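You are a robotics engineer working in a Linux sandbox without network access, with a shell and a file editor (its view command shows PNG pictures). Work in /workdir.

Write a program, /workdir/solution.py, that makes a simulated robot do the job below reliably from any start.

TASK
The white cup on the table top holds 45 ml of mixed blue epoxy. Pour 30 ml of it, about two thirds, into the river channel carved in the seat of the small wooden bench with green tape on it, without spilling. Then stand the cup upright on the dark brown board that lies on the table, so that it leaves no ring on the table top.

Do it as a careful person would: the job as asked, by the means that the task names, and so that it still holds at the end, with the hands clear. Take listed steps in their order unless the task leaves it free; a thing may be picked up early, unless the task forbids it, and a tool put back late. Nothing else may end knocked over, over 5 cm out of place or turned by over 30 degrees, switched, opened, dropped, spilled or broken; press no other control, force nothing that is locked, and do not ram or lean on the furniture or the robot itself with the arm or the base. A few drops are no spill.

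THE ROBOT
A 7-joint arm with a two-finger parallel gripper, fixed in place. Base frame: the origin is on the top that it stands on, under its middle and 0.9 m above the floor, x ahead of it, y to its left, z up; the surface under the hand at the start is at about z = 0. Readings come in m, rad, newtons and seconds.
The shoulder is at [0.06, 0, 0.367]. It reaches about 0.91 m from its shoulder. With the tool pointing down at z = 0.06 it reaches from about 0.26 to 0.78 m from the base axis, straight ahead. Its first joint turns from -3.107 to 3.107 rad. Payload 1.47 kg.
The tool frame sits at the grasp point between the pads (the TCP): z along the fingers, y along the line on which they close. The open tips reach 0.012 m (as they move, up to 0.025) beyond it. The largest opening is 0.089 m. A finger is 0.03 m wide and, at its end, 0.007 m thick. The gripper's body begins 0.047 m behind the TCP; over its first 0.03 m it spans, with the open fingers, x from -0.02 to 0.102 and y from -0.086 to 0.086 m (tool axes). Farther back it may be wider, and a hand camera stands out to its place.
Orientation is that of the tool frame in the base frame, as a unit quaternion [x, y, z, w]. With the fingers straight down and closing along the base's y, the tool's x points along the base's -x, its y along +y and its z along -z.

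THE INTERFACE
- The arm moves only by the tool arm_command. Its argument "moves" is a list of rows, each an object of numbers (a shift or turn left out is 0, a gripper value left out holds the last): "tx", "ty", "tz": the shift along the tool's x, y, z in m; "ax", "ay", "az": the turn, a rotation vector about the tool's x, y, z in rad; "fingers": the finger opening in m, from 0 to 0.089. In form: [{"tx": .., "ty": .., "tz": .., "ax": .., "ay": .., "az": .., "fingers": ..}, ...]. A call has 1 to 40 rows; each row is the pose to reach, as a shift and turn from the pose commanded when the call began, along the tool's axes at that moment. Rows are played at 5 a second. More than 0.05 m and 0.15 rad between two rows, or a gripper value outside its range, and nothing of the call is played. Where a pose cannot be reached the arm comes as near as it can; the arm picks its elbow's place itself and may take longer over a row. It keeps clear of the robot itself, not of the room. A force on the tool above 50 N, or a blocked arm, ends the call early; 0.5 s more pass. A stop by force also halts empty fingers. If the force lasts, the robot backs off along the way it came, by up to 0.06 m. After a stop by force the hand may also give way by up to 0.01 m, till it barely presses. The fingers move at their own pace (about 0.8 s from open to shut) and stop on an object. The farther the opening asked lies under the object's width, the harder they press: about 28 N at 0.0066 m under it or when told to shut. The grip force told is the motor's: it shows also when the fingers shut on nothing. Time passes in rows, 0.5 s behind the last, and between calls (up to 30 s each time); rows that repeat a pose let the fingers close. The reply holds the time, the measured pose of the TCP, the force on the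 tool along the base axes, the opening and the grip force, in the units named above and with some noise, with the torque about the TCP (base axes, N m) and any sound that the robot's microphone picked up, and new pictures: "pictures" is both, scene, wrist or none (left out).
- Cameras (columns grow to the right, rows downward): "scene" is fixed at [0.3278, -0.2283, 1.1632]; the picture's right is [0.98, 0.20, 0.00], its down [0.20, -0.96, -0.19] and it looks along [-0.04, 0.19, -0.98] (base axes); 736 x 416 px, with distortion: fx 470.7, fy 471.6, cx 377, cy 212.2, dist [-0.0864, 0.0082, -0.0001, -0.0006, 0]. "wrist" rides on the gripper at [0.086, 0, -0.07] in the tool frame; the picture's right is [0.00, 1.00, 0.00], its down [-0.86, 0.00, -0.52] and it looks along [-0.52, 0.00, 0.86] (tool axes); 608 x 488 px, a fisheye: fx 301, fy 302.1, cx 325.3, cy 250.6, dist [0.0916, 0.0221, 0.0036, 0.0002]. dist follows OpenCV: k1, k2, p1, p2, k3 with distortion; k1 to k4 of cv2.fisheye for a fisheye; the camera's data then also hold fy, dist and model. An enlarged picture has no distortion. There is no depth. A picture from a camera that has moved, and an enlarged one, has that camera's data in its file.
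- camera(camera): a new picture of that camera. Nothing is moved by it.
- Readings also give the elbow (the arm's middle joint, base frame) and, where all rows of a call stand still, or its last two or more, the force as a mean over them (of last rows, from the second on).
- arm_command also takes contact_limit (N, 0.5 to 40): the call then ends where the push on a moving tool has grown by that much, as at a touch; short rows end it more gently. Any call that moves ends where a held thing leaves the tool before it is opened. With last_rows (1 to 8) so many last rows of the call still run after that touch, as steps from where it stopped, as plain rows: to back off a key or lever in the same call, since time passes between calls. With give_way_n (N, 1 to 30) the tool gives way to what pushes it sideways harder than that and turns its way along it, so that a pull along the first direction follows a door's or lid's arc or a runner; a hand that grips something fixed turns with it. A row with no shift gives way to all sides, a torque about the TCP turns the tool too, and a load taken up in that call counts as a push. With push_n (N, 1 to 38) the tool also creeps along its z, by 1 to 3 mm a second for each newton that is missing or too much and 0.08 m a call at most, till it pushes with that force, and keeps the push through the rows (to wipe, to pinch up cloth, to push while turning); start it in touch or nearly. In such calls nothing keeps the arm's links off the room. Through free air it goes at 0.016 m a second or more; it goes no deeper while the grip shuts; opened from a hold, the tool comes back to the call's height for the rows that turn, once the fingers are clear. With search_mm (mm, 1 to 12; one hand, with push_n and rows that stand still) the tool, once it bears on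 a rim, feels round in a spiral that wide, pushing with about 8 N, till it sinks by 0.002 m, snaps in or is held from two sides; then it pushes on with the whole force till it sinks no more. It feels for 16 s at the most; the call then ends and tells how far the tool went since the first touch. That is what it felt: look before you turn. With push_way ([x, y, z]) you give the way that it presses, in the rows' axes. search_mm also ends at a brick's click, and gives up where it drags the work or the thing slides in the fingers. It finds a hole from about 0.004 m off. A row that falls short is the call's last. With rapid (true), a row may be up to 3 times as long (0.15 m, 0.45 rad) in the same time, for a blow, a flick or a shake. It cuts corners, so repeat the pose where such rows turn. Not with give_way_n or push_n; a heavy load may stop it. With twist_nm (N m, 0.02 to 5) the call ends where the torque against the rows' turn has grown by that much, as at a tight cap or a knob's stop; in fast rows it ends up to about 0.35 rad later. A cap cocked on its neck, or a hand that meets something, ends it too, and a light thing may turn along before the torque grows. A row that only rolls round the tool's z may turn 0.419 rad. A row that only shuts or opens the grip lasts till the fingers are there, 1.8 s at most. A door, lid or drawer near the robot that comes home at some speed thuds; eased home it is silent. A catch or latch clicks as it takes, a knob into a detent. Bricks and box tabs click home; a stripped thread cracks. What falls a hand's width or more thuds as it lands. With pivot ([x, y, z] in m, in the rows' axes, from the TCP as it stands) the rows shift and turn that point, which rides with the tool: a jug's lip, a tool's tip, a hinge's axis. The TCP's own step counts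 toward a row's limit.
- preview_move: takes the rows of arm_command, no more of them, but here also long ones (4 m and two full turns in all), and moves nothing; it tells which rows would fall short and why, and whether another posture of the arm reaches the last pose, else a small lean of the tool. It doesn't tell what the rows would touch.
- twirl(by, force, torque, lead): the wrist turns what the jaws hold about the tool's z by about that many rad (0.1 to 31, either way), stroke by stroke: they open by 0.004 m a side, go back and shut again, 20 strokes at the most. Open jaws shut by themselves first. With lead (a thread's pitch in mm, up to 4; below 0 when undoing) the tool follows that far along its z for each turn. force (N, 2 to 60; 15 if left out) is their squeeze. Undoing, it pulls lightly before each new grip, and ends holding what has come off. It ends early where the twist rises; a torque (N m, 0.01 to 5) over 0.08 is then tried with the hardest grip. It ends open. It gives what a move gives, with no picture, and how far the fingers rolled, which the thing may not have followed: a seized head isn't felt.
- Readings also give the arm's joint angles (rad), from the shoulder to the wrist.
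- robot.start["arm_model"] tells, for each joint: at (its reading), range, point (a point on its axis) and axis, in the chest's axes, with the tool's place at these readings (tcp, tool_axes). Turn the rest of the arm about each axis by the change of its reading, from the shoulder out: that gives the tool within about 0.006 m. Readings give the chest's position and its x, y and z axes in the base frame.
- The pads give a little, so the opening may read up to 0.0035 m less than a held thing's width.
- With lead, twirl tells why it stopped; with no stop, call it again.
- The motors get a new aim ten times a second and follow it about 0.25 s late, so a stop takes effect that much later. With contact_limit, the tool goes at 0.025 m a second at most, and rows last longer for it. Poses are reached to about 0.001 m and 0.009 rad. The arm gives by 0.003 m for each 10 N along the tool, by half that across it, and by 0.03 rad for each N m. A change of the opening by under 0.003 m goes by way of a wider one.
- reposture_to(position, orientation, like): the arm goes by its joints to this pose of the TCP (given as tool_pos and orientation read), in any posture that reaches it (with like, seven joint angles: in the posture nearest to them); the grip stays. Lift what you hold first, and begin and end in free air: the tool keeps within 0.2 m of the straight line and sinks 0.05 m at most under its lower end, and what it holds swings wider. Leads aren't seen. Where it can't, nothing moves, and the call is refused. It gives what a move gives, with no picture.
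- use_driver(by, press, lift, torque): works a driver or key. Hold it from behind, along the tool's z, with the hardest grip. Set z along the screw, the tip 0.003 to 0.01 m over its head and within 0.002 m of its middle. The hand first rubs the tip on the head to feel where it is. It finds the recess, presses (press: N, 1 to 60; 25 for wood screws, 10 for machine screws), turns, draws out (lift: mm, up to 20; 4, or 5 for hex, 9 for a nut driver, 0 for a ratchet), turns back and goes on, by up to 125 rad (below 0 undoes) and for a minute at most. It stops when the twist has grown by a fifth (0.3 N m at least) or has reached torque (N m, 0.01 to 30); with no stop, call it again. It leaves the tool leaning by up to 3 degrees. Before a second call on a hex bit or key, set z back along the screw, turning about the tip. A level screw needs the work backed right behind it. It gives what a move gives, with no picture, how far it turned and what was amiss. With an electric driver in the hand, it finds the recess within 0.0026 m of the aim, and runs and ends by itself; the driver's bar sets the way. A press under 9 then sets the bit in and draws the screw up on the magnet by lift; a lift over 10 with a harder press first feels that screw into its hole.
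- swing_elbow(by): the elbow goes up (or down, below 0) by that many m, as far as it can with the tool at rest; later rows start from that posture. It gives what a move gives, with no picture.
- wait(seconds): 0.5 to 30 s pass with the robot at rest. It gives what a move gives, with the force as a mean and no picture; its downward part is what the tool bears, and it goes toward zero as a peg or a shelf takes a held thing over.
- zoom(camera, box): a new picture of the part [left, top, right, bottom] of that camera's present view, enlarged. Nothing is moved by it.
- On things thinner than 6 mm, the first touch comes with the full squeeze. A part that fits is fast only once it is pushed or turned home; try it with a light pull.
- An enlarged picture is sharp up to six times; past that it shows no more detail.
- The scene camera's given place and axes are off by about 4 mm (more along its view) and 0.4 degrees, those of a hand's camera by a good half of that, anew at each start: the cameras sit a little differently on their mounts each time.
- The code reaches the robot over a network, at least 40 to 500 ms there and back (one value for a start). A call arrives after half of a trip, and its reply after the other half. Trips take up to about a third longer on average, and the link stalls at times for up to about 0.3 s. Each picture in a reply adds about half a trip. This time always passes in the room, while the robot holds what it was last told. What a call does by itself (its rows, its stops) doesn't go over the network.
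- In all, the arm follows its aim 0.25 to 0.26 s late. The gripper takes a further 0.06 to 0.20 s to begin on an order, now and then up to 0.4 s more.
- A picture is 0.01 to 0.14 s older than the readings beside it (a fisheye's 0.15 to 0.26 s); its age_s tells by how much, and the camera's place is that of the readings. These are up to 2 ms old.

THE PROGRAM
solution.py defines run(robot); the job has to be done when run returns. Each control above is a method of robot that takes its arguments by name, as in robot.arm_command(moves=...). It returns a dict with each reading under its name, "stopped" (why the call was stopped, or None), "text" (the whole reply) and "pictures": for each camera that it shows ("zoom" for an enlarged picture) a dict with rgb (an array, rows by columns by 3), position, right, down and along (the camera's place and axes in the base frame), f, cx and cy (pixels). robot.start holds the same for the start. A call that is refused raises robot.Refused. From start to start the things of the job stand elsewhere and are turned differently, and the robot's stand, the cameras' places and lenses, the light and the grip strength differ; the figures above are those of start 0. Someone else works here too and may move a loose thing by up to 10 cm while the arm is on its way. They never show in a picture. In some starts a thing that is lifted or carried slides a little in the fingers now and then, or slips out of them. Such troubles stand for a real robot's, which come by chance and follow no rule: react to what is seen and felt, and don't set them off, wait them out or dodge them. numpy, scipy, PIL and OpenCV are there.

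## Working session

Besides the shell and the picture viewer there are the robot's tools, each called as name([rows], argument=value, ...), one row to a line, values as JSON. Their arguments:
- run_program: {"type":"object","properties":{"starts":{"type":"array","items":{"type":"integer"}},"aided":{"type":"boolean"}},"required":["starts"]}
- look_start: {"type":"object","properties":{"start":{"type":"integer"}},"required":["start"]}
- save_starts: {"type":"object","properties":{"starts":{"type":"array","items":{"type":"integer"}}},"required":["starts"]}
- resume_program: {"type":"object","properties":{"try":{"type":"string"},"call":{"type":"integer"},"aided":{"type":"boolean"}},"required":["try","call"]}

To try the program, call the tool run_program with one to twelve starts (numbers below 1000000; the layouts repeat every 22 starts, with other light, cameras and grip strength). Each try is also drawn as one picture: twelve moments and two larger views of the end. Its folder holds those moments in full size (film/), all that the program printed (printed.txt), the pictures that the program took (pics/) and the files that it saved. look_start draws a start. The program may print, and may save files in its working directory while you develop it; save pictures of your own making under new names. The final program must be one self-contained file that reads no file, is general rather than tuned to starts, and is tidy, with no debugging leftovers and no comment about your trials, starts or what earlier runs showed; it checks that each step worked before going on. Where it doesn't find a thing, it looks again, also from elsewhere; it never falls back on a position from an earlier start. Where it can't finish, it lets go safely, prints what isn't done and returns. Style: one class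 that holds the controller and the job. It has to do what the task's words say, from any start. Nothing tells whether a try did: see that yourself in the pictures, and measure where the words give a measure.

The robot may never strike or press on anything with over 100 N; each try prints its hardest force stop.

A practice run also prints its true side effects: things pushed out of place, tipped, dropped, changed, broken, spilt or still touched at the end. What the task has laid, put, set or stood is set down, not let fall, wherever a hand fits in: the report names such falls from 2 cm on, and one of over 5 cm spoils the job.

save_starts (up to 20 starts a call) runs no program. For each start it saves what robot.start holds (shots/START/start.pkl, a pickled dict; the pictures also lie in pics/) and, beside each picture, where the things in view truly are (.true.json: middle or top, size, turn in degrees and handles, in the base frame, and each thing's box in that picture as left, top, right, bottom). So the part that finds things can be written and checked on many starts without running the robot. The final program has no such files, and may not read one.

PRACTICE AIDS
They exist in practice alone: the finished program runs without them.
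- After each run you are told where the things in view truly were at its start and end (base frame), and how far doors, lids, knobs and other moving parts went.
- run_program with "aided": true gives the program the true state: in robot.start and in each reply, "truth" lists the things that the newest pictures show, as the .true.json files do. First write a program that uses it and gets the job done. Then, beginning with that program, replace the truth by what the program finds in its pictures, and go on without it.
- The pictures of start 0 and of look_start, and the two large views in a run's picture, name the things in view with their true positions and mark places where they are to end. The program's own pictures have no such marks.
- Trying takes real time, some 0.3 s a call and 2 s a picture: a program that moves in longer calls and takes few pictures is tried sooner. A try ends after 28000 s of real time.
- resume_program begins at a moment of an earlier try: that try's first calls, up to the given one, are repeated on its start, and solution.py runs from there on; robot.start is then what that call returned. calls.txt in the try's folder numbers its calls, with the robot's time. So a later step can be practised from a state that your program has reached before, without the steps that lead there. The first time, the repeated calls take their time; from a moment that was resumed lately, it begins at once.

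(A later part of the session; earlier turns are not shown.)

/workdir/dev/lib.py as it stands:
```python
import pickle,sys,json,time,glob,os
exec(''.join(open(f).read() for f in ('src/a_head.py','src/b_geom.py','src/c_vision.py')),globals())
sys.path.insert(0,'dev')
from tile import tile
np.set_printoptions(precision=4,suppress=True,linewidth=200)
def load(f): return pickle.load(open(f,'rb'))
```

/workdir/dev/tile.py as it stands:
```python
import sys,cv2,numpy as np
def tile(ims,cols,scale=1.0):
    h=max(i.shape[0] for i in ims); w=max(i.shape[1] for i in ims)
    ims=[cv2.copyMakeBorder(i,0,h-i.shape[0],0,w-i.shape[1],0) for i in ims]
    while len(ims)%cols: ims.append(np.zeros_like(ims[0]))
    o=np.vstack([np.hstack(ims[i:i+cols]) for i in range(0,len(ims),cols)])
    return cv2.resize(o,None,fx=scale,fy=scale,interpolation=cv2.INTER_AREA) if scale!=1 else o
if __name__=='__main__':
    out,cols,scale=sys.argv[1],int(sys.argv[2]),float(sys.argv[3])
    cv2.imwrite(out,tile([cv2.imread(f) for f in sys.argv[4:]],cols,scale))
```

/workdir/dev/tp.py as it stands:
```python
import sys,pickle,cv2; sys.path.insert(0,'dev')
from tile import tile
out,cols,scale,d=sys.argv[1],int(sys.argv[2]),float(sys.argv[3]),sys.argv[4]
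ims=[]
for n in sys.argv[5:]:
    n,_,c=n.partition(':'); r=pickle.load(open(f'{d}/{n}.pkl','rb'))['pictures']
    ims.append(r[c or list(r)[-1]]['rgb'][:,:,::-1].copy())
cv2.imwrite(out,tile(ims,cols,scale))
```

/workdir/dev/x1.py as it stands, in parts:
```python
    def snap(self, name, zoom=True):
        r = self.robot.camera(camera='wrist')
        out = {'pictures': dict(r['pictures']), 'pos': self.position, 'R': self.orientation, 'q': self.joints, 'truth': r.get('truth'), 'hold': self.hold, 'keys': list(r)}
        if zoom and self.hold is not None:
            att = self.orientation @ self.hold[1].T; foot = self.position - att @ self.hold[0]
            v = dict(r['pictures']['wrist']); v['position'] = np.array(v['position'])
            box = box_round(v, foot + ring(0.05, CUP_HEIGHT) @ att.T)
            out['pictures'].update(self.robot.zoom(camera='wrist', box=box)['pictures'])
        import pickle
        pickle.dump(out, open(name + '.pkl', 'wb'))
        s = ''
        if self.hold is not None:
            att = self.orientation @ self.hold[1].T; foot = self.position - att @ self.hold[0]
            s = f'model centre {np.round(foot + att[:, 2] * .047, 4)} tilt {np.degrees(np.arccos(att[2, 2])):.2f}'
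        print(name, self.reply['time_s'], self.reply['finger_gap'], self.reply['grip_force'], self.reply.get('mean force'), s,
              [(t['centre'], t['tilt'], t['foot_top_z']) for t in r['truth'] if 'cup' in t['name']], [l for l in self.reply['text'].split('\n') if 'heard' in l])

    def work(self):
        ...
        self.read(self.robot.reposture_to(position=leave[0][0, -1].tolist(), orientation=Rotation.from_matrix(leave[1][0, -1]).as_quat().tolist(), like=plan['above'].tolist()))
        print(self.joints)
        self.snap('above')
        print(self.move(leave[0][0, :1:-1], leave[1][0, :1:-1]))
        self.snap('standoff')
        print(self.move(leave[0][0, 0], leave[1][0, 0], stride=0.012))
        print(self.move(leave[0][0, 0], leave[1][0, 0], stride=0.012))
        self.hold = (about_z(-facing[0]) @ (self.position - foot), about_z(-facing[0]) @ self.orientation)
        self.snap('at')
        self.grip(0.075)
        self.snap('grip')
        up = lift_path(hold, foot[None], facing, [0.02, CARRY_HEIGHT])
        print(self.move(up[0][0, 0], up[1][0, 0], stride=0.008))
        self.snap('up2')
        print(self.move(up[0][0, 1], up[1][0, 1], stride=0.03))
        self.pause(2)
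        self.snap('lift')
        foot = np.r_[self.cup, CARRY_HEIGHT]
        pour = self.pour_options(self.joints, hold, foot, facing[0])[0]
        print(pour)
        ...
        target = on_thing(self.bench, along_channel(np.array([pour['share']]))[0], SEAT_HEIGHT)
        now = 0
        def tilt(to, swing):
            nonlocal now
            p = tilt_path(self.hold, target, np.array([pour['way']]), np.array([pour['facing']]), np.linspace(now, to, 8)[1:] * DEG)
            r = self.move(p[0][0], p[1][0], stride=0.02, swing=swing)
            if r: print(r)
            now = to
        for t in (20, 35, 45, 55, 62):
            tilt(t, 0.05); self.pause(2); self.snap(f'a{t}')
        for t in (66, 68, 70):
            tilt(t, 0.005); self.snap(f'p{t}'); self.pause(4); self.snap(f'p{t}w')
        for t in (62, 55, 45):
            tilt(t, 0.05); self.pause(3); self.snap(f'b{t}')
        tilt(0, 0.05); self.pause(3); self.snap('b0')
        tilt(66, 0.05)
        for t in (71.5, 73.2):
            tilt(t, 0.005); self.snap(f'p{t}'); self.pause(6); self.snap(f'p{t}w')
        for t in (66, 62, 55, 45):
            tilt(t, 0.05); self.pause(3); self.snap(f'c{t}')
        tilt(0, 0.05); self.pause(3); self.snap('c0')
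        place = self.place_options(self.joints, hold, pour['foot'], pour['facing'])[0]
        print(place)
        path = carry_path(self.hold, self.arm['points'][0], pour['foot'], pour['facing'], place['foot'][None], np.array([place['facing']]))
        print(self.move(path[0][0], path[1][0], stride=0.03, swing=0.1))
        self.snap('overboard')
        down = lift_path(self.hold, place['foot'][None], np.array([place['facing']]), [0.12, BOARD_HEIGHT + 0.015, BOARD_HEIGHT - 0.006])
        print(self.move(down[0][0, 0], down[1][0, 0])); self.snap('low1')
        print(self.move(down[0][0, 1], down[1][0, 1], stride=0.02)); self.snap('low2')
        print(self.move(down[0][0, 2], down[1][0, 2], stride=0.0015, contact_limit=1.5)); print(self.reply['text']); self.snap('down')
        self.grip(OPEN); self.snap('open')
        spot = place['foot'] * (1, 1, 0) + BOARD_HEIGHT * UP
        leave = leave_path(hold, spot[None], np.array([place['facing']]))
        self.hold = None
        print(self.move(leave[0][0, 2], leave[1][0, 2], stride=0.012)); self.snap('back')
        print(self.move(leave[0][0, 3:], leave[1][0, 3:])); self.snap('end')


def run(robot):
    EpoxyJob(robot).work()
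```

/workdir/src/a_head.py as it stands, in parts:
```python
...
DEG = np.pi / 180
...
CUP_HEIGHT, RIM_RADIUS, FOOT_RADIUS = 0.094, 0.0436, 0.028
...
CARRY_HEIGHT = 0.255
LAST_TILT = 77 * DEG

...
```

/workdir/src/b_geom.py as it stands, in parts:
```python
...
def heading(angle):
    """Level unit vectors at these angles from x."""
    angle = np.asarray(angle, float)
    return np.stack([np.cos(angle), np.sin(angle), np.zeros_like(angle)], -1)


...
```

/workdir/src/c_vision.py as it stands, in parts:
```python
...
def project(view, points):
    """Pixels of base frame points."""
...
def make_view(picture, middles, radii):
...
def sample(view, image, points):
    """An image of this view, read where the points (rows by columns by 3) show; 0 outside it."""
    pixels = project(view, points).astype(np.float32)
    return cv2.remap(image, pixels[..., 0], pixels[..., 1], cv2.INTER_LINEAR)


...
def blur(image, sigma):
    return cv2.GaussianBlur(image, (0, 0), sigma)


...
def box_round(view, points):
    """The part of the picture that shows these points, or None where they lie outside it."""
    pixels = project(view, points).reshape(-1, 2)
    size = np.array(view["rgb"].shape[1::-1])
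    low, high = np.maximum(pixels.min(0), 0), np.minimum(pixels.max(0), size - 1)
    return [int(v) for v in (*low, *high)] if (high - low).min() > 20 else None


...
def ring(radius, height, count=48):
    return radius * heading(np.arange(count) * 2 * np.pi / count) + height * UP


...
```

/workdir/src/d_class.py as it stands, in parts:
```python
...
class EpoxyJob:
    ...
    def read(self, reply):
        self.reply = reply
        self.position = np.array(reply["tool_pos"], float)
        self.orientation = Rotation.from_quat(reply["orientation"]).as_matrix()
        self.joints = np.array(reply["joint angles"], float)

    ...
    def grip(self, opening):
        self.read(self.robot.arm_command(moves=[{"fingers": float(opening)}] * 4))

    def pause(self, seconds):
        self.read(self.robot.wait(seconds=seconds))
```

View /workdir/out/a.png

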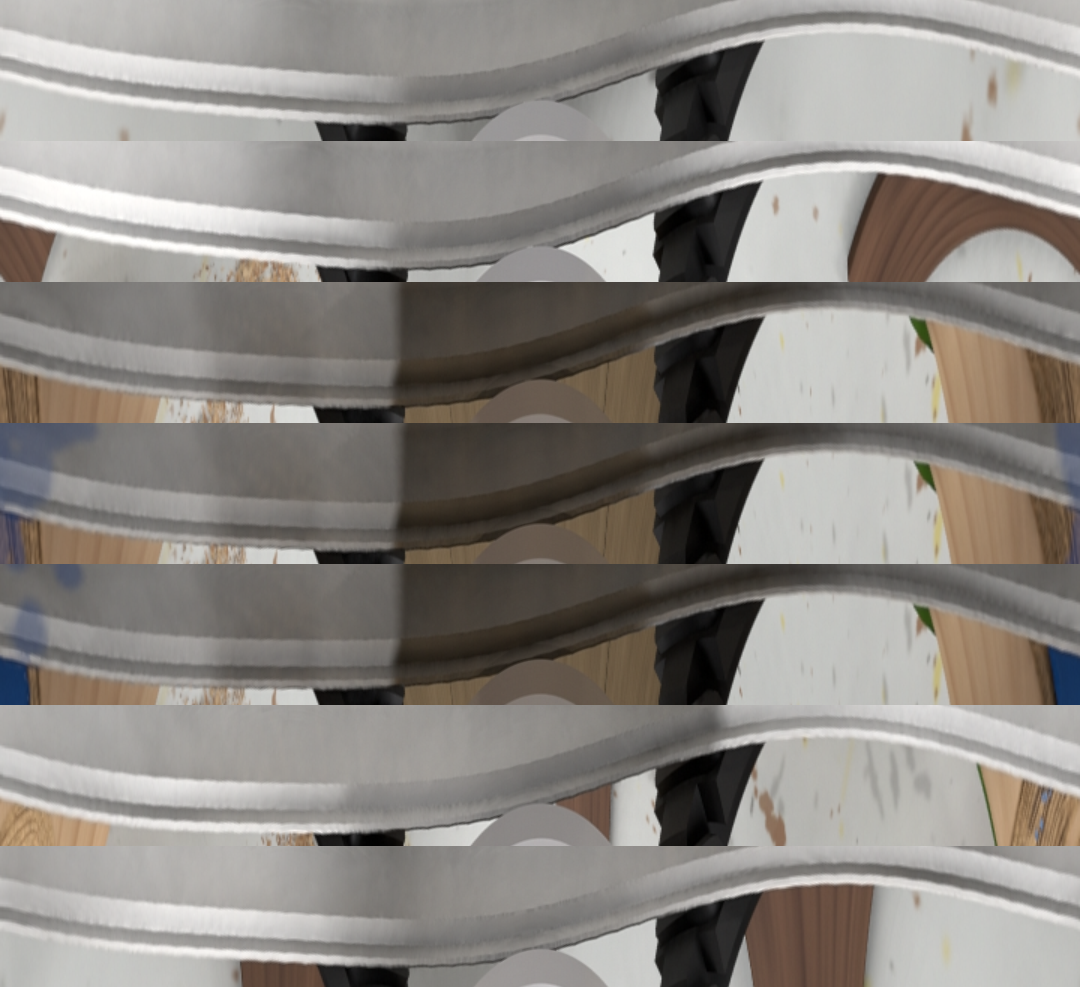

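View /workdir/out/b.png

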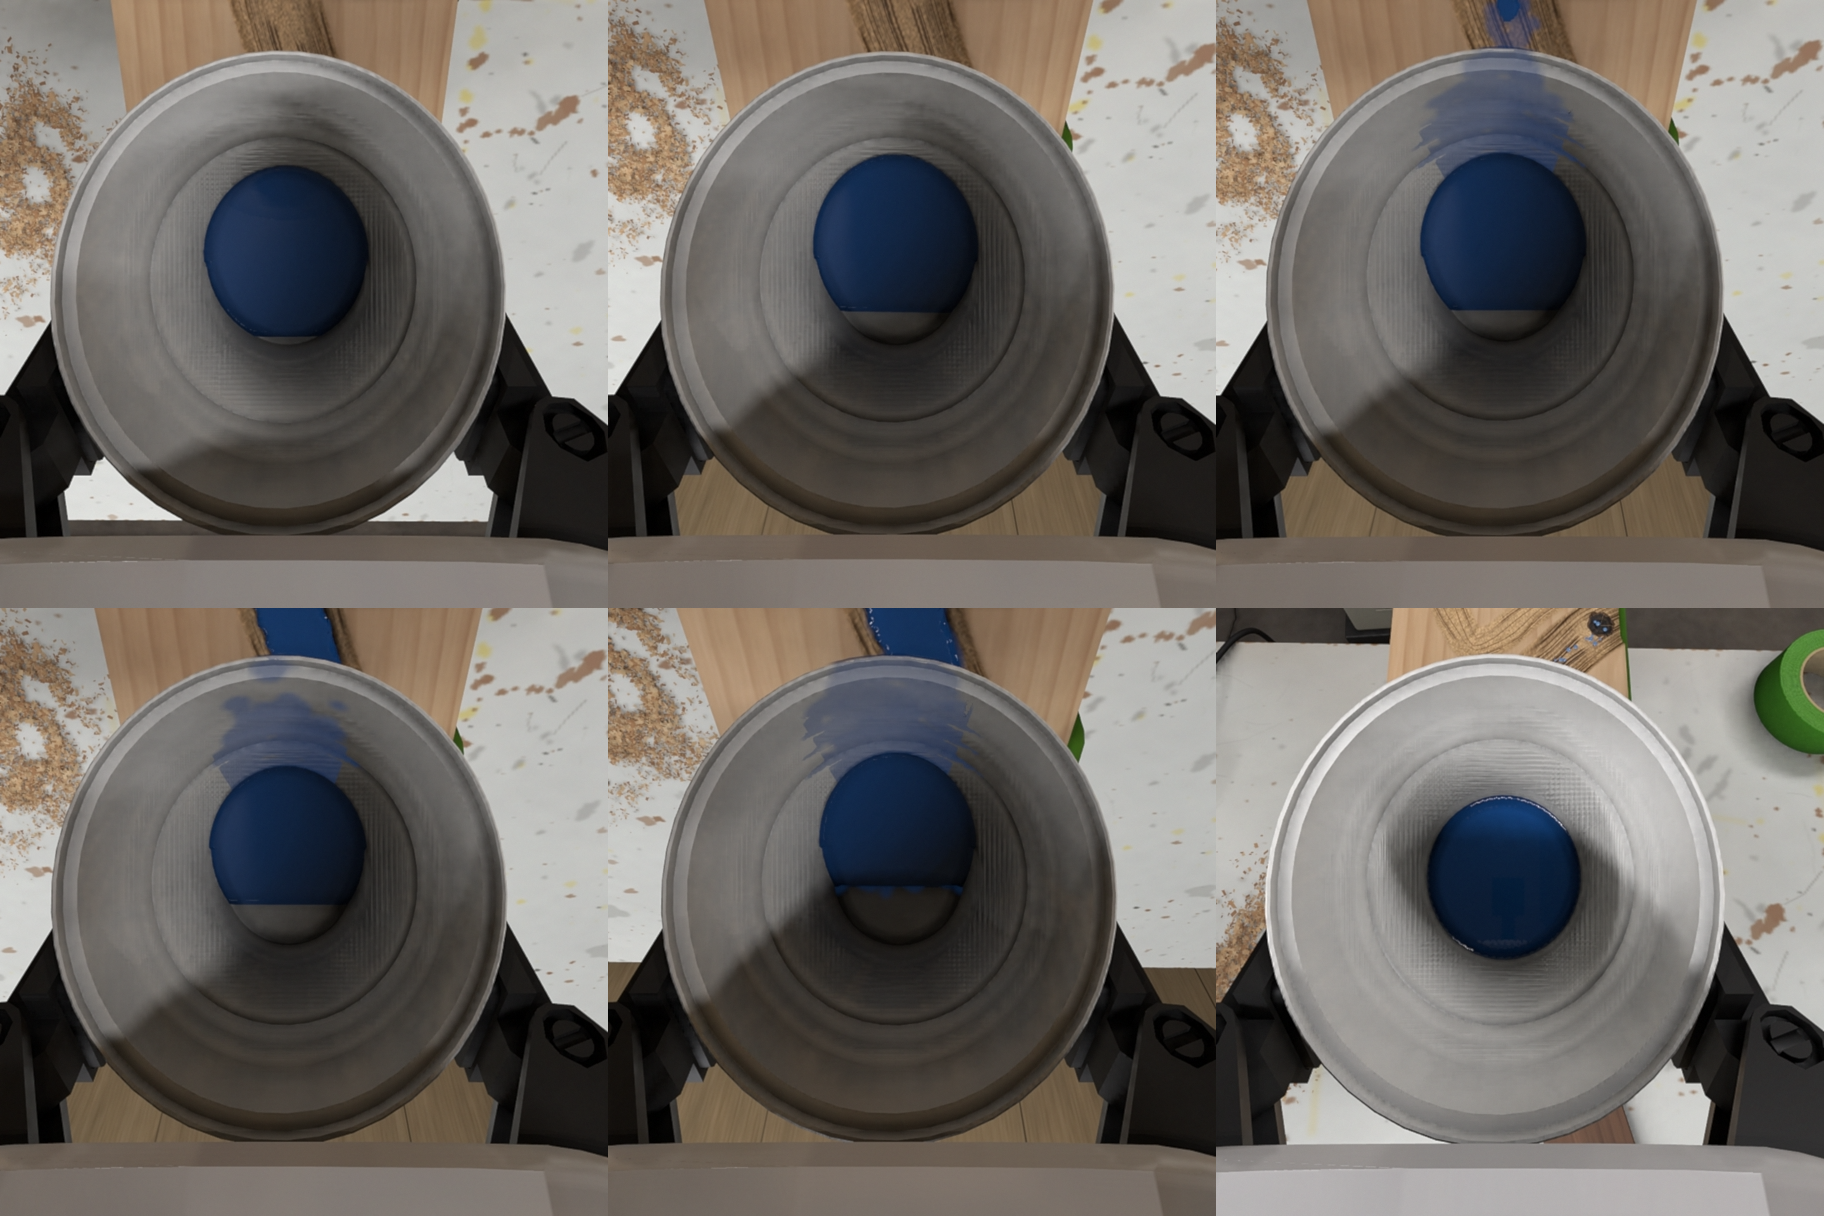

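```bash
cd /workdir; cat > src/c_fine.py <<'E'


# ---------------------------------------------------------------- fitting outlines

def steps(reach, step):
    return np.arange(-round(reach / step), round(reach / step) + 1) * step


def best_mix(response, step, patterns, amounts):
    """The mix of patterns of offsets that collects most response across an outline.

    `response` has a row for each point of the outline and a column for each offset. Also gives
    each point's column for that mix.
    """
    mixes = np.stack(np.meshgrid(*amounts), -1).reshape(-1, len(amounts))
    middle, scores = response.shape[1] // 2, np.zeros(len(mixes))
    for row, pattern in zip(response, patterns / step):
        scores += row.take(np.rint(mixes @ pattern).astype(int) + middle, mode="clip")
    mix = mixes[scores.argmax()]
    return mix, np.clip(np.rint(patterns @ mix / step).astype(int) + middle, 0, 2 * middle)


def trace_ring(view, middle, attitude, radius, respond):
    """Lines of sight to a nearly round edge that lies close to a guessed circle."""
    angles = np.arange(120) * 3 * DEG
    ways = heading(angles) @ attitude.T
    patterns = np.stack([np.cos(angles), np.sin(angles), 1 + 0 * angles, np.cos(2 * angles)], 1)
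    step, offsets = 0.0001, steps(0.018, 0.0001)
    for shift, cell, widen in ((0.012, 0.0008, 3), (0.0012, 0.0003, 1)):
        across = middle + ways[:, None] * (radius + offsets)[:, None]
        response = respond(across)
        mix, columns = best_mix(ndimage.gaussian_filter1d(response, widen), step, patterns, (
            steps(shift, cell), steps(shift, cell), steps(0.005, cell), steps(0.0024, cell)))
        middle = middle + attitude[:, :2] @ mix[:2]
    near = np.where(abs(np.arange(len(offsets)) - columns[:, None]) <= 7, response, 0)
    rows = np.flatnonzero(near.max(1) > 0.4)
    sights = across[rows, near[rows].argmax(1)] - view["position"]
    return sights / np.linalg.norm(sights, axis=1, keepdims=True)


def trace_pool(view, middle, radius):
    """Lines of sight to the edge of the epoxy, where the blue falls off outward."""
    blue = blur(view["log"][..., 2] - view["log"][..., 0], 1.5)

    def respond(across):
        fall = -ndimage.gaussian_filter1d(sample(view, blue, across), 2, order=1)
        return fall / max(np.median(fall.max(1)), 0.01)

    return trace_ring(view, middle, np.eye(3), radius, respond)


def trace_rim(view, middle, attitude):
    """Lines of sight to the rim's outer edge, known by the edges of the lip just inside it."""
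    log = blur(view["log"], 0.8)

    def respond(across):
        slope = abs(ndimage.gaussian_filter1d(sample(view, log, across), 1.5, 1, order=1)).mean(-1)
        edges = slope / (slope + 0.01)
        return sum(weight * np.roll(edges, shift, 1) for shift, weight in RIM_EDGES)

    return trace_ring(view, middle, attitude, RIM_RADIUS, respond)
E
cat > dev/t8.py <<'E'
exec(open('dev/lib.py').read()); exec(open('src/c_fine.py').read())
RIM_EDGES=((0,.5),(26,.5),(50,.4),(38,-.4),(64,-.4))
ims=[]
for n in ('grip','lift','a45','c45','c0','low2'):
    d=load(f'runs/009_start5/{n}.pkl'); v=make_view(d['pictures']['zoom'],np.zeros((0,3)),np.zeros(0))
    att=d['R']@d['hold'][1].T; foot=d['pos']-att@d['hold'][0]
    t=time.time(); s=trace_rim(v,foot+att[:,2]*CUP_HEIGHT,att); 
    p=trace_pool(v,foot+att[:,2]*.02,.0297); t=time.time()-t
    im=v['rgb'][:,:,::-1].copy()
    for u in project(v,v['position']+np.vstack([s,p])): cv2.circle(im,tuple(np.rint(u).astype(int)),1,(0,0,255),-1)
    ims.append(im); print(n,len(s),len(p),t)
    e=(v['position']-foot)@att; w=s@att; q=e+w*((CUP_HEIGHT-e[2])/w[:,2:])
    def res(x): return np.hypot((q[:,0]-x[0])/x[2],(q[:,1]-x[1])/x[3])-1
    x=least_squares(res,[0,0,.043,.043],loss='soft_l1',f_scale=.005).x; print(x*1000,np.median(abs(res(x)))*43)
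    a=np.arange(360)*DEG; off=np.arange(-80,20)*1e-4
    P=np.stack([x[0]+np.cos(a)[:,None]*x[2]*(1+off/.0436),x[1]+np.sin(a)[:,None]*x[3]*(1+off/.0436),CUP_HEIGHT+0*a[:,None]*off],-1)
    sl=abs(ndimage.gaussian_filter1d(sample(v,blur(v['log'],.8),foot+P@att.T),1.5,1,order=1)).mean(-1)
    print(np.round((sl/(sl+.01)).mean(0)[::2]*100).astype(int))
cv2.imwrite('out/a.png',tile(ims,3))
E
python3 dev/t8.py
```

```text
grip 118 120 0.585207462310791
[-1.6005  4.1403 45.4066 43.4845] 0.08193983671717836
[ 3  9 10 11 12 12 12 13 14 14 14 14 13 33 61 74 72 53 25 28 35 37 38 39 39 40 50 65 75 73 63 50 57 68 79 79 75 60 62 75 69 50 31 22 19 19 19 18 18 16]
lift 120 120 0.6610486507415771
[-1.8957  4.3143 45.5617 43.5092] 0.07106410934083696
[ 3  9 11 11 11 12 13 13 14 15 16 15 13 38 64 76 75 56 27 27 33 36 38 40 41 43 54 69 78 75 64 47 58 69 79 80 72 61 77 84 80 67 49 36 31 31 30 30 30 26]
a45 120 67 0.5713319778442383
[-1.1082  5.0857 45.3724 42.9878] 0.11718687862797605
[ 6 18 20 20 19 18 18 18 18 18 17 16 18 33 47 55 56 47 42 41 39 40 47 51 52 54 62 70 74 69 62 49 58 65 71 74 75 70 74 76 74 68 60 50 42 37 31 29 27 23]
c45 120 47 0.586841344833374
[-0.4143  5.2528 45.505  43.0247] 0.10562517362279866
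[ 7 18 19 19 18 18 18 18 18 18 18 18 22 35 45 51 50 40 39 40 40 43 45 45 50 54 63 71 75 72 61 53 55 62 72 75 73 66 74 80 77 68 58 53 49 44 39 33 28 23]
c0 120 120 0.6706809997558594
[-0.5781  4.7063 45.8308 43.896 ] 0.07452421074300603
[ 3  9  9 10 11 12 12 12 12 12 13 13 13 32 52 65 65 50 30 32 35 37 38 37 37 38 44 55 64 67 57 49 57 64 72 75 66 68 71 80 76 62 45 34 29 28 28 28 29 25]
low2 119 120 0.576594352722168
[-1.2512  3.7459 45.3988 43.6292] 0.07840456459144796
[ 3  8  9 10 11 12 14 15 15 16 16 16 14 37 54 63 66 50 31 28 31 34 35 36 37 42 54 66 68 66 55 50 62 71 72 77 67 67 72 74 77 67 42 22 19 20 19 19 19 16]
```

View /workdir/out/a.png

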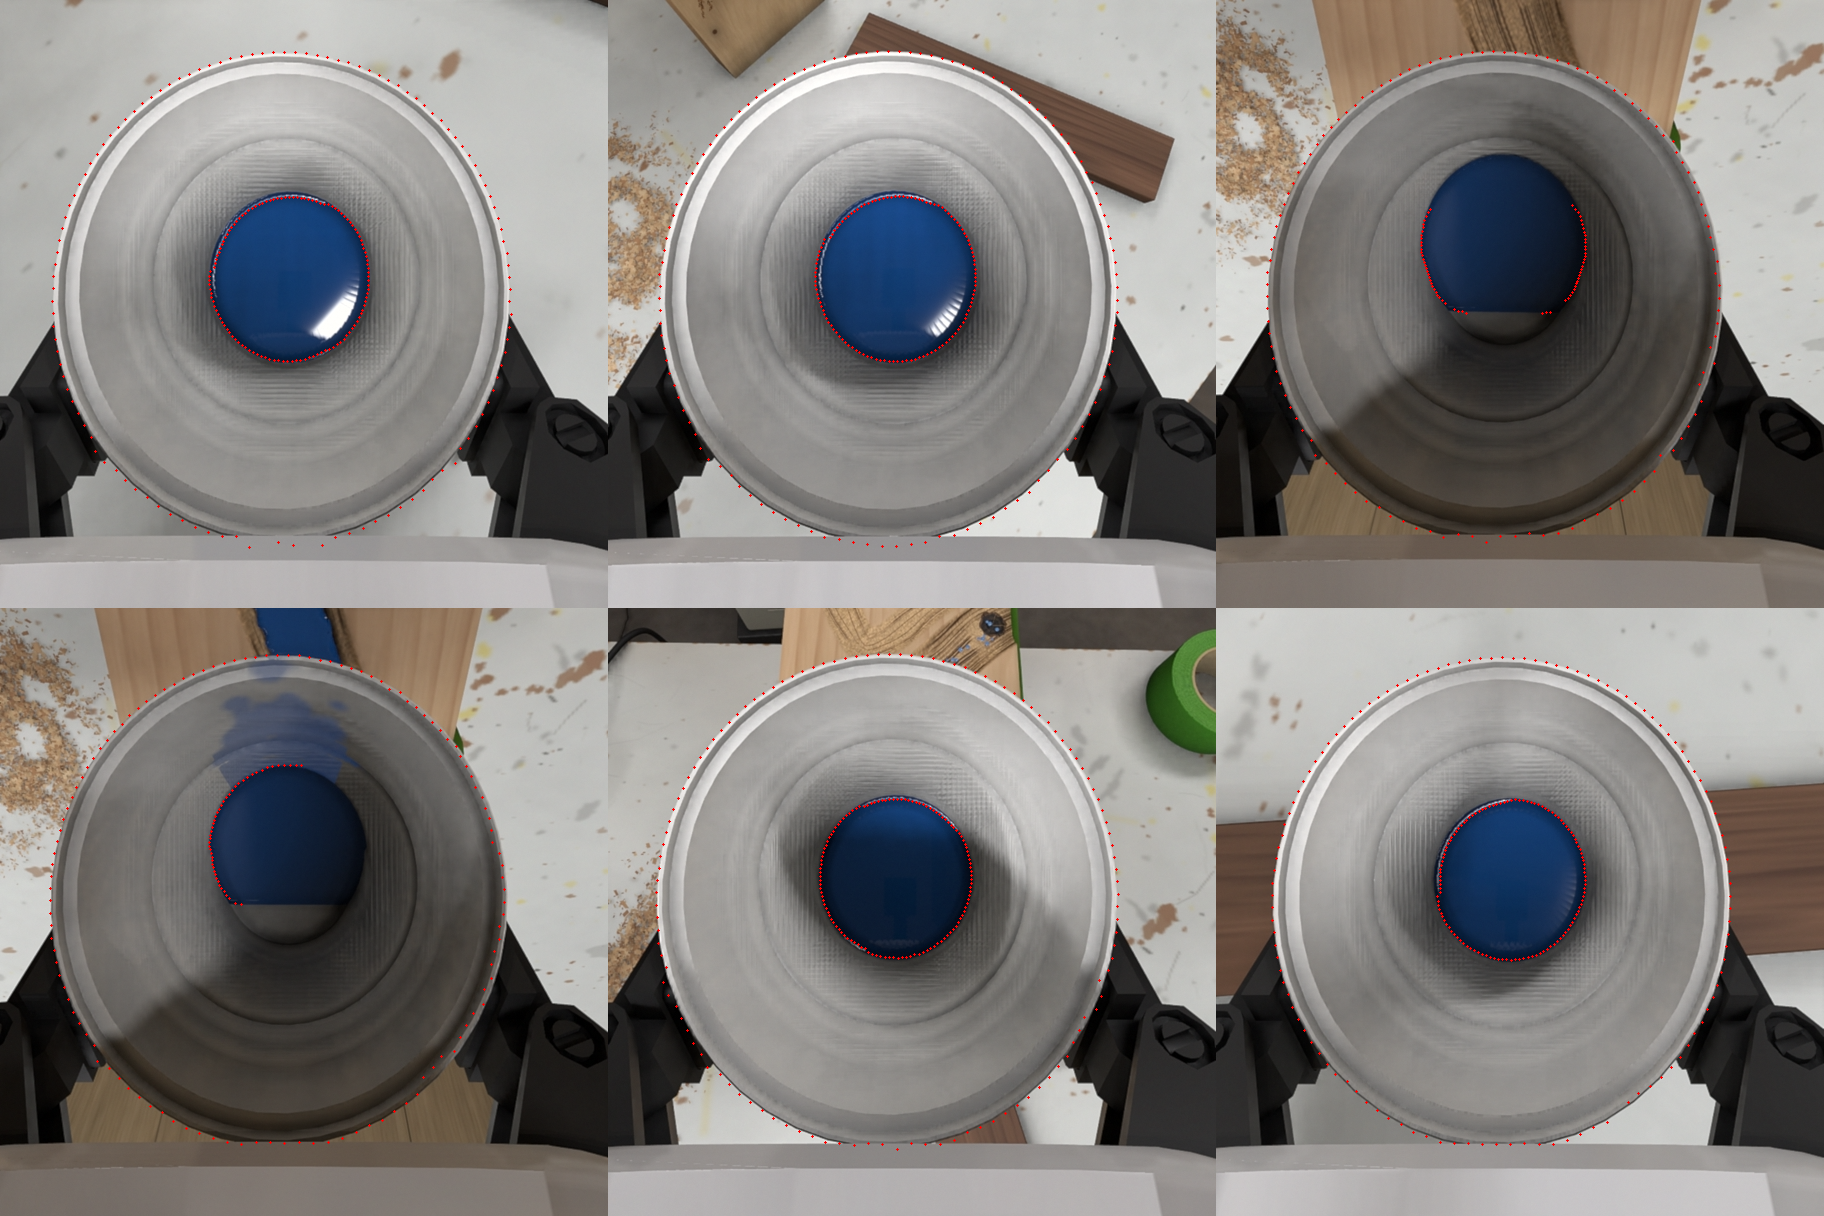

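```bash
cd /workdir; python3 - <<'E'
s=open('dev/x1.py').read()
a=s.index("        for t in (20, 35, 45, 55, 62):"); b=s.index("        place = self.place_options")
s=s[:a]+'''        def weigh(n=6):
            f = []
            for _ in range(n):
                self.pause(30); f.append(self.reply['mean force'][2])
            print('WEIGH', np.mean(f), f)
        self.pause(3); self.snap('s0'); weigh(10)
        for k, t in enumerate((72, 74, 76, 78, 80, 84)):
            tilt(62, 0.06); tilt(t, 0.02); self.snap(f'p{k}a', False); self.pause(4); self.snap(f'p{k}b', False); self.pause(4); self.snap(f'p{k}c')
            tilt(60, 0.05); self.pause(2); tilt(0, 0.06); self.pause(2); self.snap(f's{k+1}'); weigh(); self.snap(f's{k+1}w')
'''+s[b:]
s=s.replace("""            out['pictures'].update(self.robot.zoom(camera='wrist', box=box)['pictures'])
""","""            out['pictures'].update(self.robot.zoom(camera='wrist', box=box)['pictures'])
            if name[0] != 'p':
                out['pictures']['pool'] = self.robot.zoom(camera='wrist', box=box_round(v, foot + ring(0.04, 0.02) @ att.T))['pictures']['zoom']
""").replace("self.grip(0.075)","self.grip(0.074)").replace("""        self.snap('at')
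""","""        self.snap('at')
        for _ in range(6):
            self.pause(30); print('EMPTY', self.reply['mean force'])
""").replace("""; self.snap('end')
""","""; self.snap('end')
        for _ in range(6):
            self.pause(30); print('EMPTY', self.reply['mean force'])
""")
open('dev/x2.py','w').write(s)
E
sed -i 's/LAST_TILT = 77/LAST_TILT = 84/' src/a_head.py
cat src/a_head.py src/b_geom.py src/c_vision.py src/d_class.py src/e_plan.py dev/x2.py > solution.py; python3 -c "import solution"; (python3 dev/t6.py > out/plan84.txt 2>&1 &)
```

```text
(no output)
```

run_program(starts=[9], aided=true)

```text
start 9: the program ran to its end; ended at 2016 s after 220 calls; force stops 0; side effects: none; picture: runs/010_start9/film.png
truly, at the start (base frame, m): mixing cup middle [0.569, -0.169, 0.047], turned 108.0 degrees; model bench middle [0.764, -0.056, 0.1], turned -70.0 degrees; walnut offcut middle [0.622, -0.474, 0.01], turned 142.0 degrees
truly, at the end (base frame, m): mixing cup middle [0.624, -0.473, 0.066], turned 51.0 degrees; model bench middle [0.764, -0.056, 0.1], turned -70.0 degrees; walnut offcut middle [0.622, -0.474, 0.01], turned 142.0 degrees; long tape strip middle [0.733, -0.136, 0.178], turned -70.0 degrees
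truly, parts that move: rasp disc turns from 0 (shut) to 360 (open) degrees: 0 at the start, 0 to 0 on the way, 0 at the end; cam clamp lever turns from 0 (shut) to 90 (open) degrees: 0 at the start, 0 to 0 on the way, 0 at the end; tape tail turns from -8 (shut) to 120 (open) degrees: 0 at the start, 0 to 0 on the way, 0 at the end
7 0.0753 4.2 [0.11, 0.05, -0.11] model centre [ 0.7573 -0.1197  0.2559] tilt 83.71 [([0.758, -0.119, 0.254], 83, [0.195, 0.312])] []
p5c 1615.3 0.0753 4.4 [0.08, 0.1, -0.16] model centre [ 0.7573 -0.1197  0.2559] tilt 83.71 [([0.758, -0.119, 0.254], 83, [0.195, 0.312])] []
s6 1628.4 0.0753 3.7 [-0.08, 0.02, -0.19] model centre [ 0.7593 -0.1131  0.3025] tilt 0.05 [([0.76, -0.111, 0.302], 1, [0.254, 0.351])] []
WEIGH -0.1516666666666667 [-0.11, -0.21, -0.13, -0.13, -0.17, -0.16]
s6w 1812.0 0.0753 3.8 [-0.03, -0.03, -0.16] model centre [ 0.7593 -0.1131  0.3025] tilt 0.05 [([0.76, -0.111, 0.303], 1, [0.254, 0.351])] []
{'cost': np.float64(0.0555555345067964), 'along': np.float64(0.0), 'facing': np.float64(0.2617993877991494), 'foot': array([ 0.622, -0.474,  0.255])}
None
overboard 1816.5 0.0753 4.0 None model centre [ 0.6219 -0.474   0.3   ] tilt 0.12 [([0.624, -0.473, 0.301], 1, [0.252, 0.349])] []
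None
low1 1818.8 0.0753 4.0 None model centre [ 0.6222 -0.4735  0.1679] tilt 0.13 [([0.624, -0.472, 0.168], 1, [0.119, 0.216])] []
None
low2 1821.2 0.0753 3.9 None model centre [ 0.6226 -0.4735  0.0812] tilt 0.47 [([0.625, -0.472, 0.081], 1, [0.032, 0.13])] []
stopped in row 15: the force on the tool changed by as much as was asked; the commanded pose now lies on the row's line, as far along as the tool got
time_s: 1825.0
tool_pos: [0.607, -0.4785, 0.0853]
orientation: [0.917, 0.121, 0.378, -0.051]
ft_force: [0.1, -0.2, 1.1]
torque: [-0.04, -0.01, 0.03]
finger_gap: 0.0753
grip_force: 3.9
joint angles: [-0.728, 1.114, -0.241, 1.206, 1.318, 0.915, -1.979]
elbow: [0.2681, -0.2004, 0.4507]
joints allow a turn about the tool's z of: [5.061, -1.047]
chest position: [-0.0, 0.0, 0.367]
chest axes: [[1.0, 0.0, 0.0], [0.0, 1.0, 0.0], [0.0, 0.0, 1.0]]
stopped in row 15: the force on the tool changed by as much as was asked; the commanded pose now lies on the row's line, as far along as the tool got
down 1825.0 0.0753 3.9 None model centre [ 0.6223 -0.4747  0.0666] tilt 0.19 [([0.625, -0.474, 0.067], 1, [0.018, 0.115])] []
open 1827.0 0.0888 0.1 [-0.07, 0.02, 0.01] model centre [ 0.622  -0.4744  0.0665] tilt 0.19 [([0.624, -0.473, 0.066], 0, [0.019, 0.114])] []
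None
back 1829.9 0.0888 0.0 None  [([0.624, -0.473, 0.066], 0, [0.019, 0.114])] []
None
end 1832.3 0.0888 0.0 None  [([0.624, -0.473, 0.066], 0, [0.019, 0.114])] []
EMPTY [-0.01, 0.01, 0.03]
EMPTY [0.0, -0.05, -0.01]
EMPTY [-0.01, -0.01, 0.01]
EMPTY [0.0, -0.04, -0.01]
EMPTY [-0.02, -0.01, 0.05]
EMPTY [0.01, 0.0, 0.02]
```

```bash
cd /workdir; grep -v '^None' runs/010_start9/printed.txt | cut -c1-170 | sed -n '4,62p'; cat out/plan84.txt | cut -c1-170; python3 dev/tp.py out/a.png 4 0.7 runs/010_start9 s0 s1 s2 s3 s4 s5 s6 s6w p0c:zoom p2c:zoom p4c:zoom p5c:zoom
```

```text
        1.32759382, -1.76876688])}, 'place': {'cost': np.float64(0.05490824477157558), 'along': np.float64(0.0), 'facing': np.float64(0.2617993877991494), 'foot': array([
[-0.475  0.464 -0.36   1.489  0.824  1.669 -2.199]
above 9.7 0.089 0.0 None  [([0.569, -0.169, 0.047], 0, [0.0, 0.095])] []
standoff 12.2 0.089 0.0 None  [([0.569, -0.169, 0.047], 0, [0.0, 0.095])] []
solution.py:727: RuntimeWarning: invalid value encountered in arccos
  s = f'model centre {np.round(foot + att[:, 2] * .047, 4)} tilt {np.degrees(np.arccos(att[2, 2])):.2f}'
at 16.2 0.089 0.0 None model centre [ 0.569 -0.169  0.047] tilt nan [([0.569, -0.169, 0.047], 0, [0.0, 0.095])] []
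EMPTY [0.0, 0.0, -0.04]
EMPTY [0.01, 0.01, -0.03]
EMPTY [0.04, -0.01, 0.06]
EMPTY [0.01, 0.02, -0.02]
EMPTY [0.01, -0.02, -0.03]
EMPTY [-0.06, -0.03, -0.03]
grip 201.5 0.0753 7.1 [-0.12, -0.11, 0.87] model centre [ 0.5687 -0.1687  0.048 ] tilt 0.11 [([0.569, -0.168, 0.047], 0, [0.0, 0.095])] []
up2 204.1 0.0753 4.7 None model centre [ 0.5699 -0.1689  0.0652] tilt 0.37 [([0.57, -0.168, 0.065], 1, [0.017, 0.112])] []
lift 209.7 0.0753 5.0 [0.2, 0.05, -0.57] model centre [ 0.5681 -0.1699  0.3019] tilt nan [([0.568, -0.169, 0.301], 0, [0.254, 0.349])] []
{'cost': np.float64(0.8381332866334652), 'share': np.float64(0.62), 'way': np.float64(1.3170838358982637), 'facing': np.float64(0.9243847541995396), 'foot': array([ 0.759
        1.19153211, -1.73967929])}
over 213.8 0.0753 4.8 None model centre [ 0.7612 -0.114   0.3026] tilt 0.43 [([0.761, -0.113, 0.302], 0, [0.254, 0.349])] []
s0 217.6 0.0753 4.9 [0.14, -0.1, -0.53] model centre [ 0.7609 -0.1142  0.3029] tilt 0.43 [([0.761, -0.113, 0.302], 0, [0.255, 0.35])] []
WEIGH -0.565 [-0.57, -0.56, -0.53, -0.55, -0.58, -0.57, -0.58, -0.59, -0.54, -0.58]
p0a 531.4 0.0753 4.6 None model centre [ 0.7561 -0.1259  0.2585] tilt 72.00 [([0.756, -0.126, 0.257], 72, [0.192, 0.322])] []
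p0b 536.1 0.0753 4.6 [0.03, 0.05, -0.5] model centre [ 0.7561 -0.1258  0.2585] tilt 71.89 [([0.756, -0.126, 0.257], 72, [0.192, 0.323])] []
p0c 540.7 0.0753 4.4 [-0.16, -0.12, -0.53] model centre [ 0.7561 -0.1258  0.2585] tilt 71.89 [([0.756, -0.126, 0.257], 72, [0.192, 0.323])] []
s1 552.9 0.0753 4.3 [0.04, 0.08, -0.32] model centre [ 0.7588 -0.1132  0.3019] tilt 0.11 [([0.759, -0.112, 0.301], 0, [0.254, 0.349])] []
WEIGH -0.44166666666666665 [-0.46, -0.42, -0.46, -0.43, -0.48, -0.4]
s1w 736.6 0.0753 3.7 [0.0, 0.0, -0.4] model centre [ 0.7588 -0.1131  0.3019] tilt 0.11 [([0.759, -0.112, 0.301], 0, [0.254, 0.349])] []
p1a 745.2 0.0753 4.5 None model centre [ 0.7563 -0.125   0.2576] tilt 74.18 [([0.756, -0.125, 0.256], 74, [0.192, 0.32])] []
p1b 749.9 0.0753 4.5 [0.07, -0.14, -0.28] model centre [ 0.7561 -0.1247  0.2574] tilt 74.03 [([0.756, -0.125, 0.256], 74, [0.192, 0.32])] []
p1c 754.5 0.0753 4.7 [-0.09, 0.01, -0.33] model centre [ 0.7561 -0.1247  0.2574] tilt 74.03 [([0.756, -0.125, 0.256], 74, [0.192, 0.32])] []
s2 766.8 0.0753 4.3 [0.17, -0.17, -0.33] model centre [ 0.7588 -0.113   0.3024] tilt 0.46 [([0.759, -0.112, 0.302], 1, [0.254, 0.35])] []
WEIGH -0.3583333333333334 [-0.41, -0.37, -0.33, -0.34, -0.34, -0.36]
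s2w 950.5 0.0753 4.2 [0.01, 0.04, -0.36] model centre [ 0.7588 -0.113   0.3024] tilt 0.46 [([0.759, -0.111, 0.302], 1, [0.254, 0.35])] []
p2a 959.5 0.0753 4.7 None model centre [ 0.7556 -0.1239  0.2561] tilt 75.90 [([0.756, -0.124, 0.254], 75, [0.191, 0.318])] []
p2b 964.2 0.0753 4.2 [0.05, 0.04, -0.2] model centre [ 0.7555 -0.124   0.2563] tilt 75.90 [([0.756, -0.124, 0.255], 75, [0.191, 0.318])] []
p2c 968.9 0.0753 4.9 [0.05, -0.01, -0.33] model centre [ 0.7556 -0.124   0.2563] tilt 75.90 [([0.756, -0.124, 0.255], 75, [0.191, 0.318])] []
s3 981.3 0.0753 4.3 [-0.03, 0.13, -0.41] model centre [ 0.7594 -0.1134  0.302 ] tilt 0.22 [([0.76, -0.112, 0.302], 1, [0.253, 0.35])] []
WEIGH -0.3016666666666667 [-0.25, -0.3, -0.28, -0.29, -0.34, -0.35]
s3w 1165.0 0.0753 4.0 [-0.02, -0.03, -0.35] model centre [ 0.7594 -0.1134  0.302 ] tilt 0.22 [([0.76, -0.112, 0.302], 1, [0.253, 0.35])] []
p3a 1174.4 0.0753 3.9 None model centre [ 0.7564 -0.1244  0.2546] tilt 78.21 [([0.757, -0.125, 0.253], 78, [0.191, 0.315])] []
p3b 1179.2 0.0753 4.2 [0.06, -0.01, -0.24] model centre [ 0.7562 -0.1244  0.2544] tilt 78.21 [([0.756, -0.125, 0.253], 78, [0.19, 0.315])] []
p3c 1183.9 0.0753 4.7 [-0.06, 0.05, -0.26] model centre [ 0.7562 -0.1244  0.2544] tilt 78.21 [([0.756, -0.125, 0.253], 77, [0.19, 0.315])] []
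s4 1196.6 0.0753 3.4 [0.08, -0.04, -0.21] model centre [ 0.7589 -0.1121  0.3023] tilt 0.16 [([0.76, -0.11, 0.302], 1, [0.254, 0.35])] []
WEIGH -0.23166666666666666 [-0.23, -0.26, -0.26, -0.22, -0.2, -0.22]
s4w 1380.2 0.0753 4.5 [-0.02, -0.06, -0.22] model centre [ 0.7588 -0.1121  0.3023] tilt 0.16 [([0.76, -0.11, 0.302], 1, [0.254, 0.35])] []
p4a 1389.8 0.0753 3.7 None model centre [ 0.7566 -0.1223  0.2545] tilt 80.21 [([0.757, -0.122, 0.253], 79, [0.192, 0.314])] []
p4b 1394.5 0.0753 4.3 [0.02, 0.1, -0.2] model centre [ 0.7565 -0.1223  0.2547] tilt 80.14 [([0.757, -0.122, 0.253], 79, [0.192, 0.314])] []
p4c 1399.1 0.0753 4.2 [-0.06, 0.05, -0.39] model centre [ 0.7565 -0.1223  0.2547] tilt 80.14 [([0.757, -0.122, 0.253], 79, [0.192, 0.314])] []
s5 1411.9 0.0753 4.4 [-0.09, 0.07, -0.24] model centre [ 0.7598 -0.1124  0.3019] tilt 0.11 [([0.761, -0.111, 0.302], 1, [0.253, 0.35])] []
WEIGH -0.215 [-0.19, -0.19, -0.26, -0.26, -0.21, -0.18]
s5w 1595.6 0.0753 4.3 [-0.04, 0.02, -0.18] model centre [ 0.7598 -0.1124  0.3019] tilt 0.11 [([0.761, -0.11, 0.302], 1, [0.253, 0.35])] []
p5a 1606.0 0.0753 4.3 None model centre [ 0.7573 -0.12    0.256 ] tilt 83.71 [([0.758, -0.12, 0.254], 83, [0.195, 0.312])] []
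p5b 1610.7 0.0753 4.2 [0.11, 0.05, -0.11] model centre [ 0.7573 -0.1197  0.2559] tilt 83.71 [([0.758, -0.119, 0.254], 83, [0.195, 0.312])] []
p5c 1615.3 0.0753 4.4 [0.08, 0.1, -0.16] model centre [ 0.7573 -0.1197  0.2559] tilt 83.71 [([0.758, -0.119, 0.254], 83, [0.195, 0.312])] []
s6 1628.4 0.0753 3.7 [-0.08, 0.02, -0.19] model centre [ 0.7593 -0.1131  0.3025] tilt 0.05 [([0.76, -0.111, 0.302], 1, [0.254, 0.351])] []
WEIGH -0.1516666666666667 [-0.11, -0.21, -0.13, -0.13, -0.17, -0.16]
s6w 1812.0 0.0753 3.8 [-0.03, -0.03, -0.16] model centre [ 0.7593 -0.1131  0.3025] tilt 0.05 [([0.76, -0.111, 0.303], 1, [0.254, 0.351])] []
{'cost': np.float64(0.0555555345067964), 'along': np.float64(0.0), 'facing': np.float64(0.2617993877991494), 'foot': array([ 0.622, -0.474,  0.255])}
overboard 1816.5 0.0753 4.0 None model centre [ 0.6219 -0.474   0.3   ] tilt 0.12 [([0.624, -0.473, 0.301], 1, [0.252, 0.349])] []
0 6.8s n=3 tot 1.15 | grasp 0.11 pitch 45 rel 90 [ 0.18  0.6  -0.39  1.39  0.93  1.59 -2.15] | pour 0.83 sh 0.52 side 0 | place 0.20 0.00
1 6.2s n=3 tot 0.90 | grasp 0.11 pitch 45 rel -165 [-1.66 -0.99  1.5   1.91  0.41  1.97  2.24] | pour 0.74 sh 0.52 side 0 | place 0.05 0.00
2 4.6s n=3 tot 0.99 | grasp 0.10 pitch 45 rel 90 [-1.79  1.32  1.62  1.56 -0.57  1.37 -1.29] | pour 0.82 sh 0.52 side 30 | place 0.07 0.00
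3 5.4s n=3 tot 0.94 | grasp 0.12 pitch 45 rel -165 [-1.16 -0.92  1.4   2.12  0.35  1.91  2.28] | pour 0.77 sh 0.52 side 0 | place 0.06 0.00
4 3.9s n=3 tot 1.59 | grasp 0.11 pitch 45 rel 75 [-1.18  0.98  1.32  1.62 -0.19  1.02 -1.34] | pour 1.30 sh 0.2 side 60 | place 0.19 -0.07
5 4.3s n=3 tot 0.95 | grasp 0.10 pitch 45 rel 75 [-1.71  1.35  1.61  1.51 -0.68  1.19 -1.06] | pour 0.79 sh 0.52 side 30 | place 0.06 0.00
6 4.7s n=3 tot 1.16 | grasp 0.11 pitch 45 rel 120 [-1.31  1.28  1.68  1.75 -0.48  1.7  -1.62] | pour 0.96 sh 0.35 side 30 | place 0.10 0.00
7 6.6s n=3 tot 1.05 | grasp 0.13 pitch 45 rel -120 [ 1.67  0.13 -0.53  2.02 -0.43  1.64  2.52] | pour 0.82 sh 0.52 side 0 | place 0.10 0.00
8 4.6s n=3 tot 1.14 | grasp 0.10 pitch 45 rel 75 [-1.61  1.32  1.61  1.62 -0.65  1.15 -1.06] | pour 0.99 sh 0.7 side 30 | place 0.05 0.00
9 5.0s n=3 tot 1.02 | grasp 0.11 pitch 45 rel 90 [-0.35  0.42 -0.37  1.66  0.86  1.52 -2.21] | pour 0.86 sh 0.52 side 30 | place 0.05 0.00
10 5.8s n=3 tot 0.92 | grasp 0.10 pitch 45 rel -105 [ 1.23  1.26 -1.57  1.48  0.47  1.56  1.52] | pour 0.74 sh 0.52 side 0 | place 0.08 0.00
11 4.9s n=3 tot 0.97 | grasp 0.12 pitch 45 rel 30 [-1.41  1.16  1.32  1.45 -1.01  0.61 -0.16] | pour 0.78 sh 0.52 side 0 | place 0.07 0.00
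12 5.2s n=3 tot 1.26 | grasp 0.11 pitch 45 rel -105 [ 0.08  1.26 -1.57  1.48  0.47  1.56  1.52] | pour 1.09 sh 0.35 side -60 | place 0.06 0.00
13 5.8s n=3 tot 1.10 | grasp 0.12 pitch 45 rel 165 [ 2.13 -0.92 -1.4   2.12 -0.35  1.91 -2.28] | pour 0.86 sh 0.52 side 0 | place 0.12 0.00
14 6.6s n=3 tot 1.02 | grasp 0.11 pitch 45 rel -135 [-1.89 -0.76  1.89  1.67  0.1   1.74  2.18] | pour 0.79 sh 0.52 side 0 | place 0.12 0.00
15 4.5s n=3 tot 1.45 | grasp 0.10 pitch 45 rel 105 [-1.88  1.31  1.67  1.74 -0.52  1.53 -1.45] | pour 1.28 sh 0.2 side 60 | place 0.07 0.00
16 5.4s n=3 tot 1.04 | grasp 0.13 pitch 45 rel -105 [ 1.94 -0.06 -0.48  2.21 -0.59  1.57  2.47] | pour 0.80 sh 0.52 side 30 | place 0.11 0.00
17 6.3s n=3 tot 0.99 | grasp 0.12 pitch 45 rel -105 [ 1.68  0.22 -0.61  1.94 -0.51  1.5   2.3 ] | pour 0.77 sh 0.52 side 0 | place 0.09 0.00
18 4.1s n=3 tot 1.74 | grasp 0.11 pitch 45 rel 60 [-1.61  1.19  1.43  1.48 -0.58  0.91 -0.93] | pour 0.90 sh 0.35 side 30 | place 0.73 0.13
19 6.8s n=3 tot 0.96 | grasp 0.11 pitch 45 rel -135 [ 1.17  1.26 -1.63  1.5   0.51  1.92  1.82] | pour 0.76 sh 0.52 side 0 | place 0.09 0.00
20 4.7s n=3 tot 1.39 | grasp 0.17 pitch 28 rel 30 [ 0.28  1.33 -1.4   1.23  2.36  1.2  -1.45] | pour 1.14 sh 0.35 side 60 | place 0.08 0.00
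21 4.0s n=3 tot 1.29 | grasp 0.11 pitch 45 rel 90 [-0.06  0.5  -0.56  1.58  0.95  1.59 -2.23] | pour 1.12 sh 0.7 side 30 | place 0.07 0.00
```

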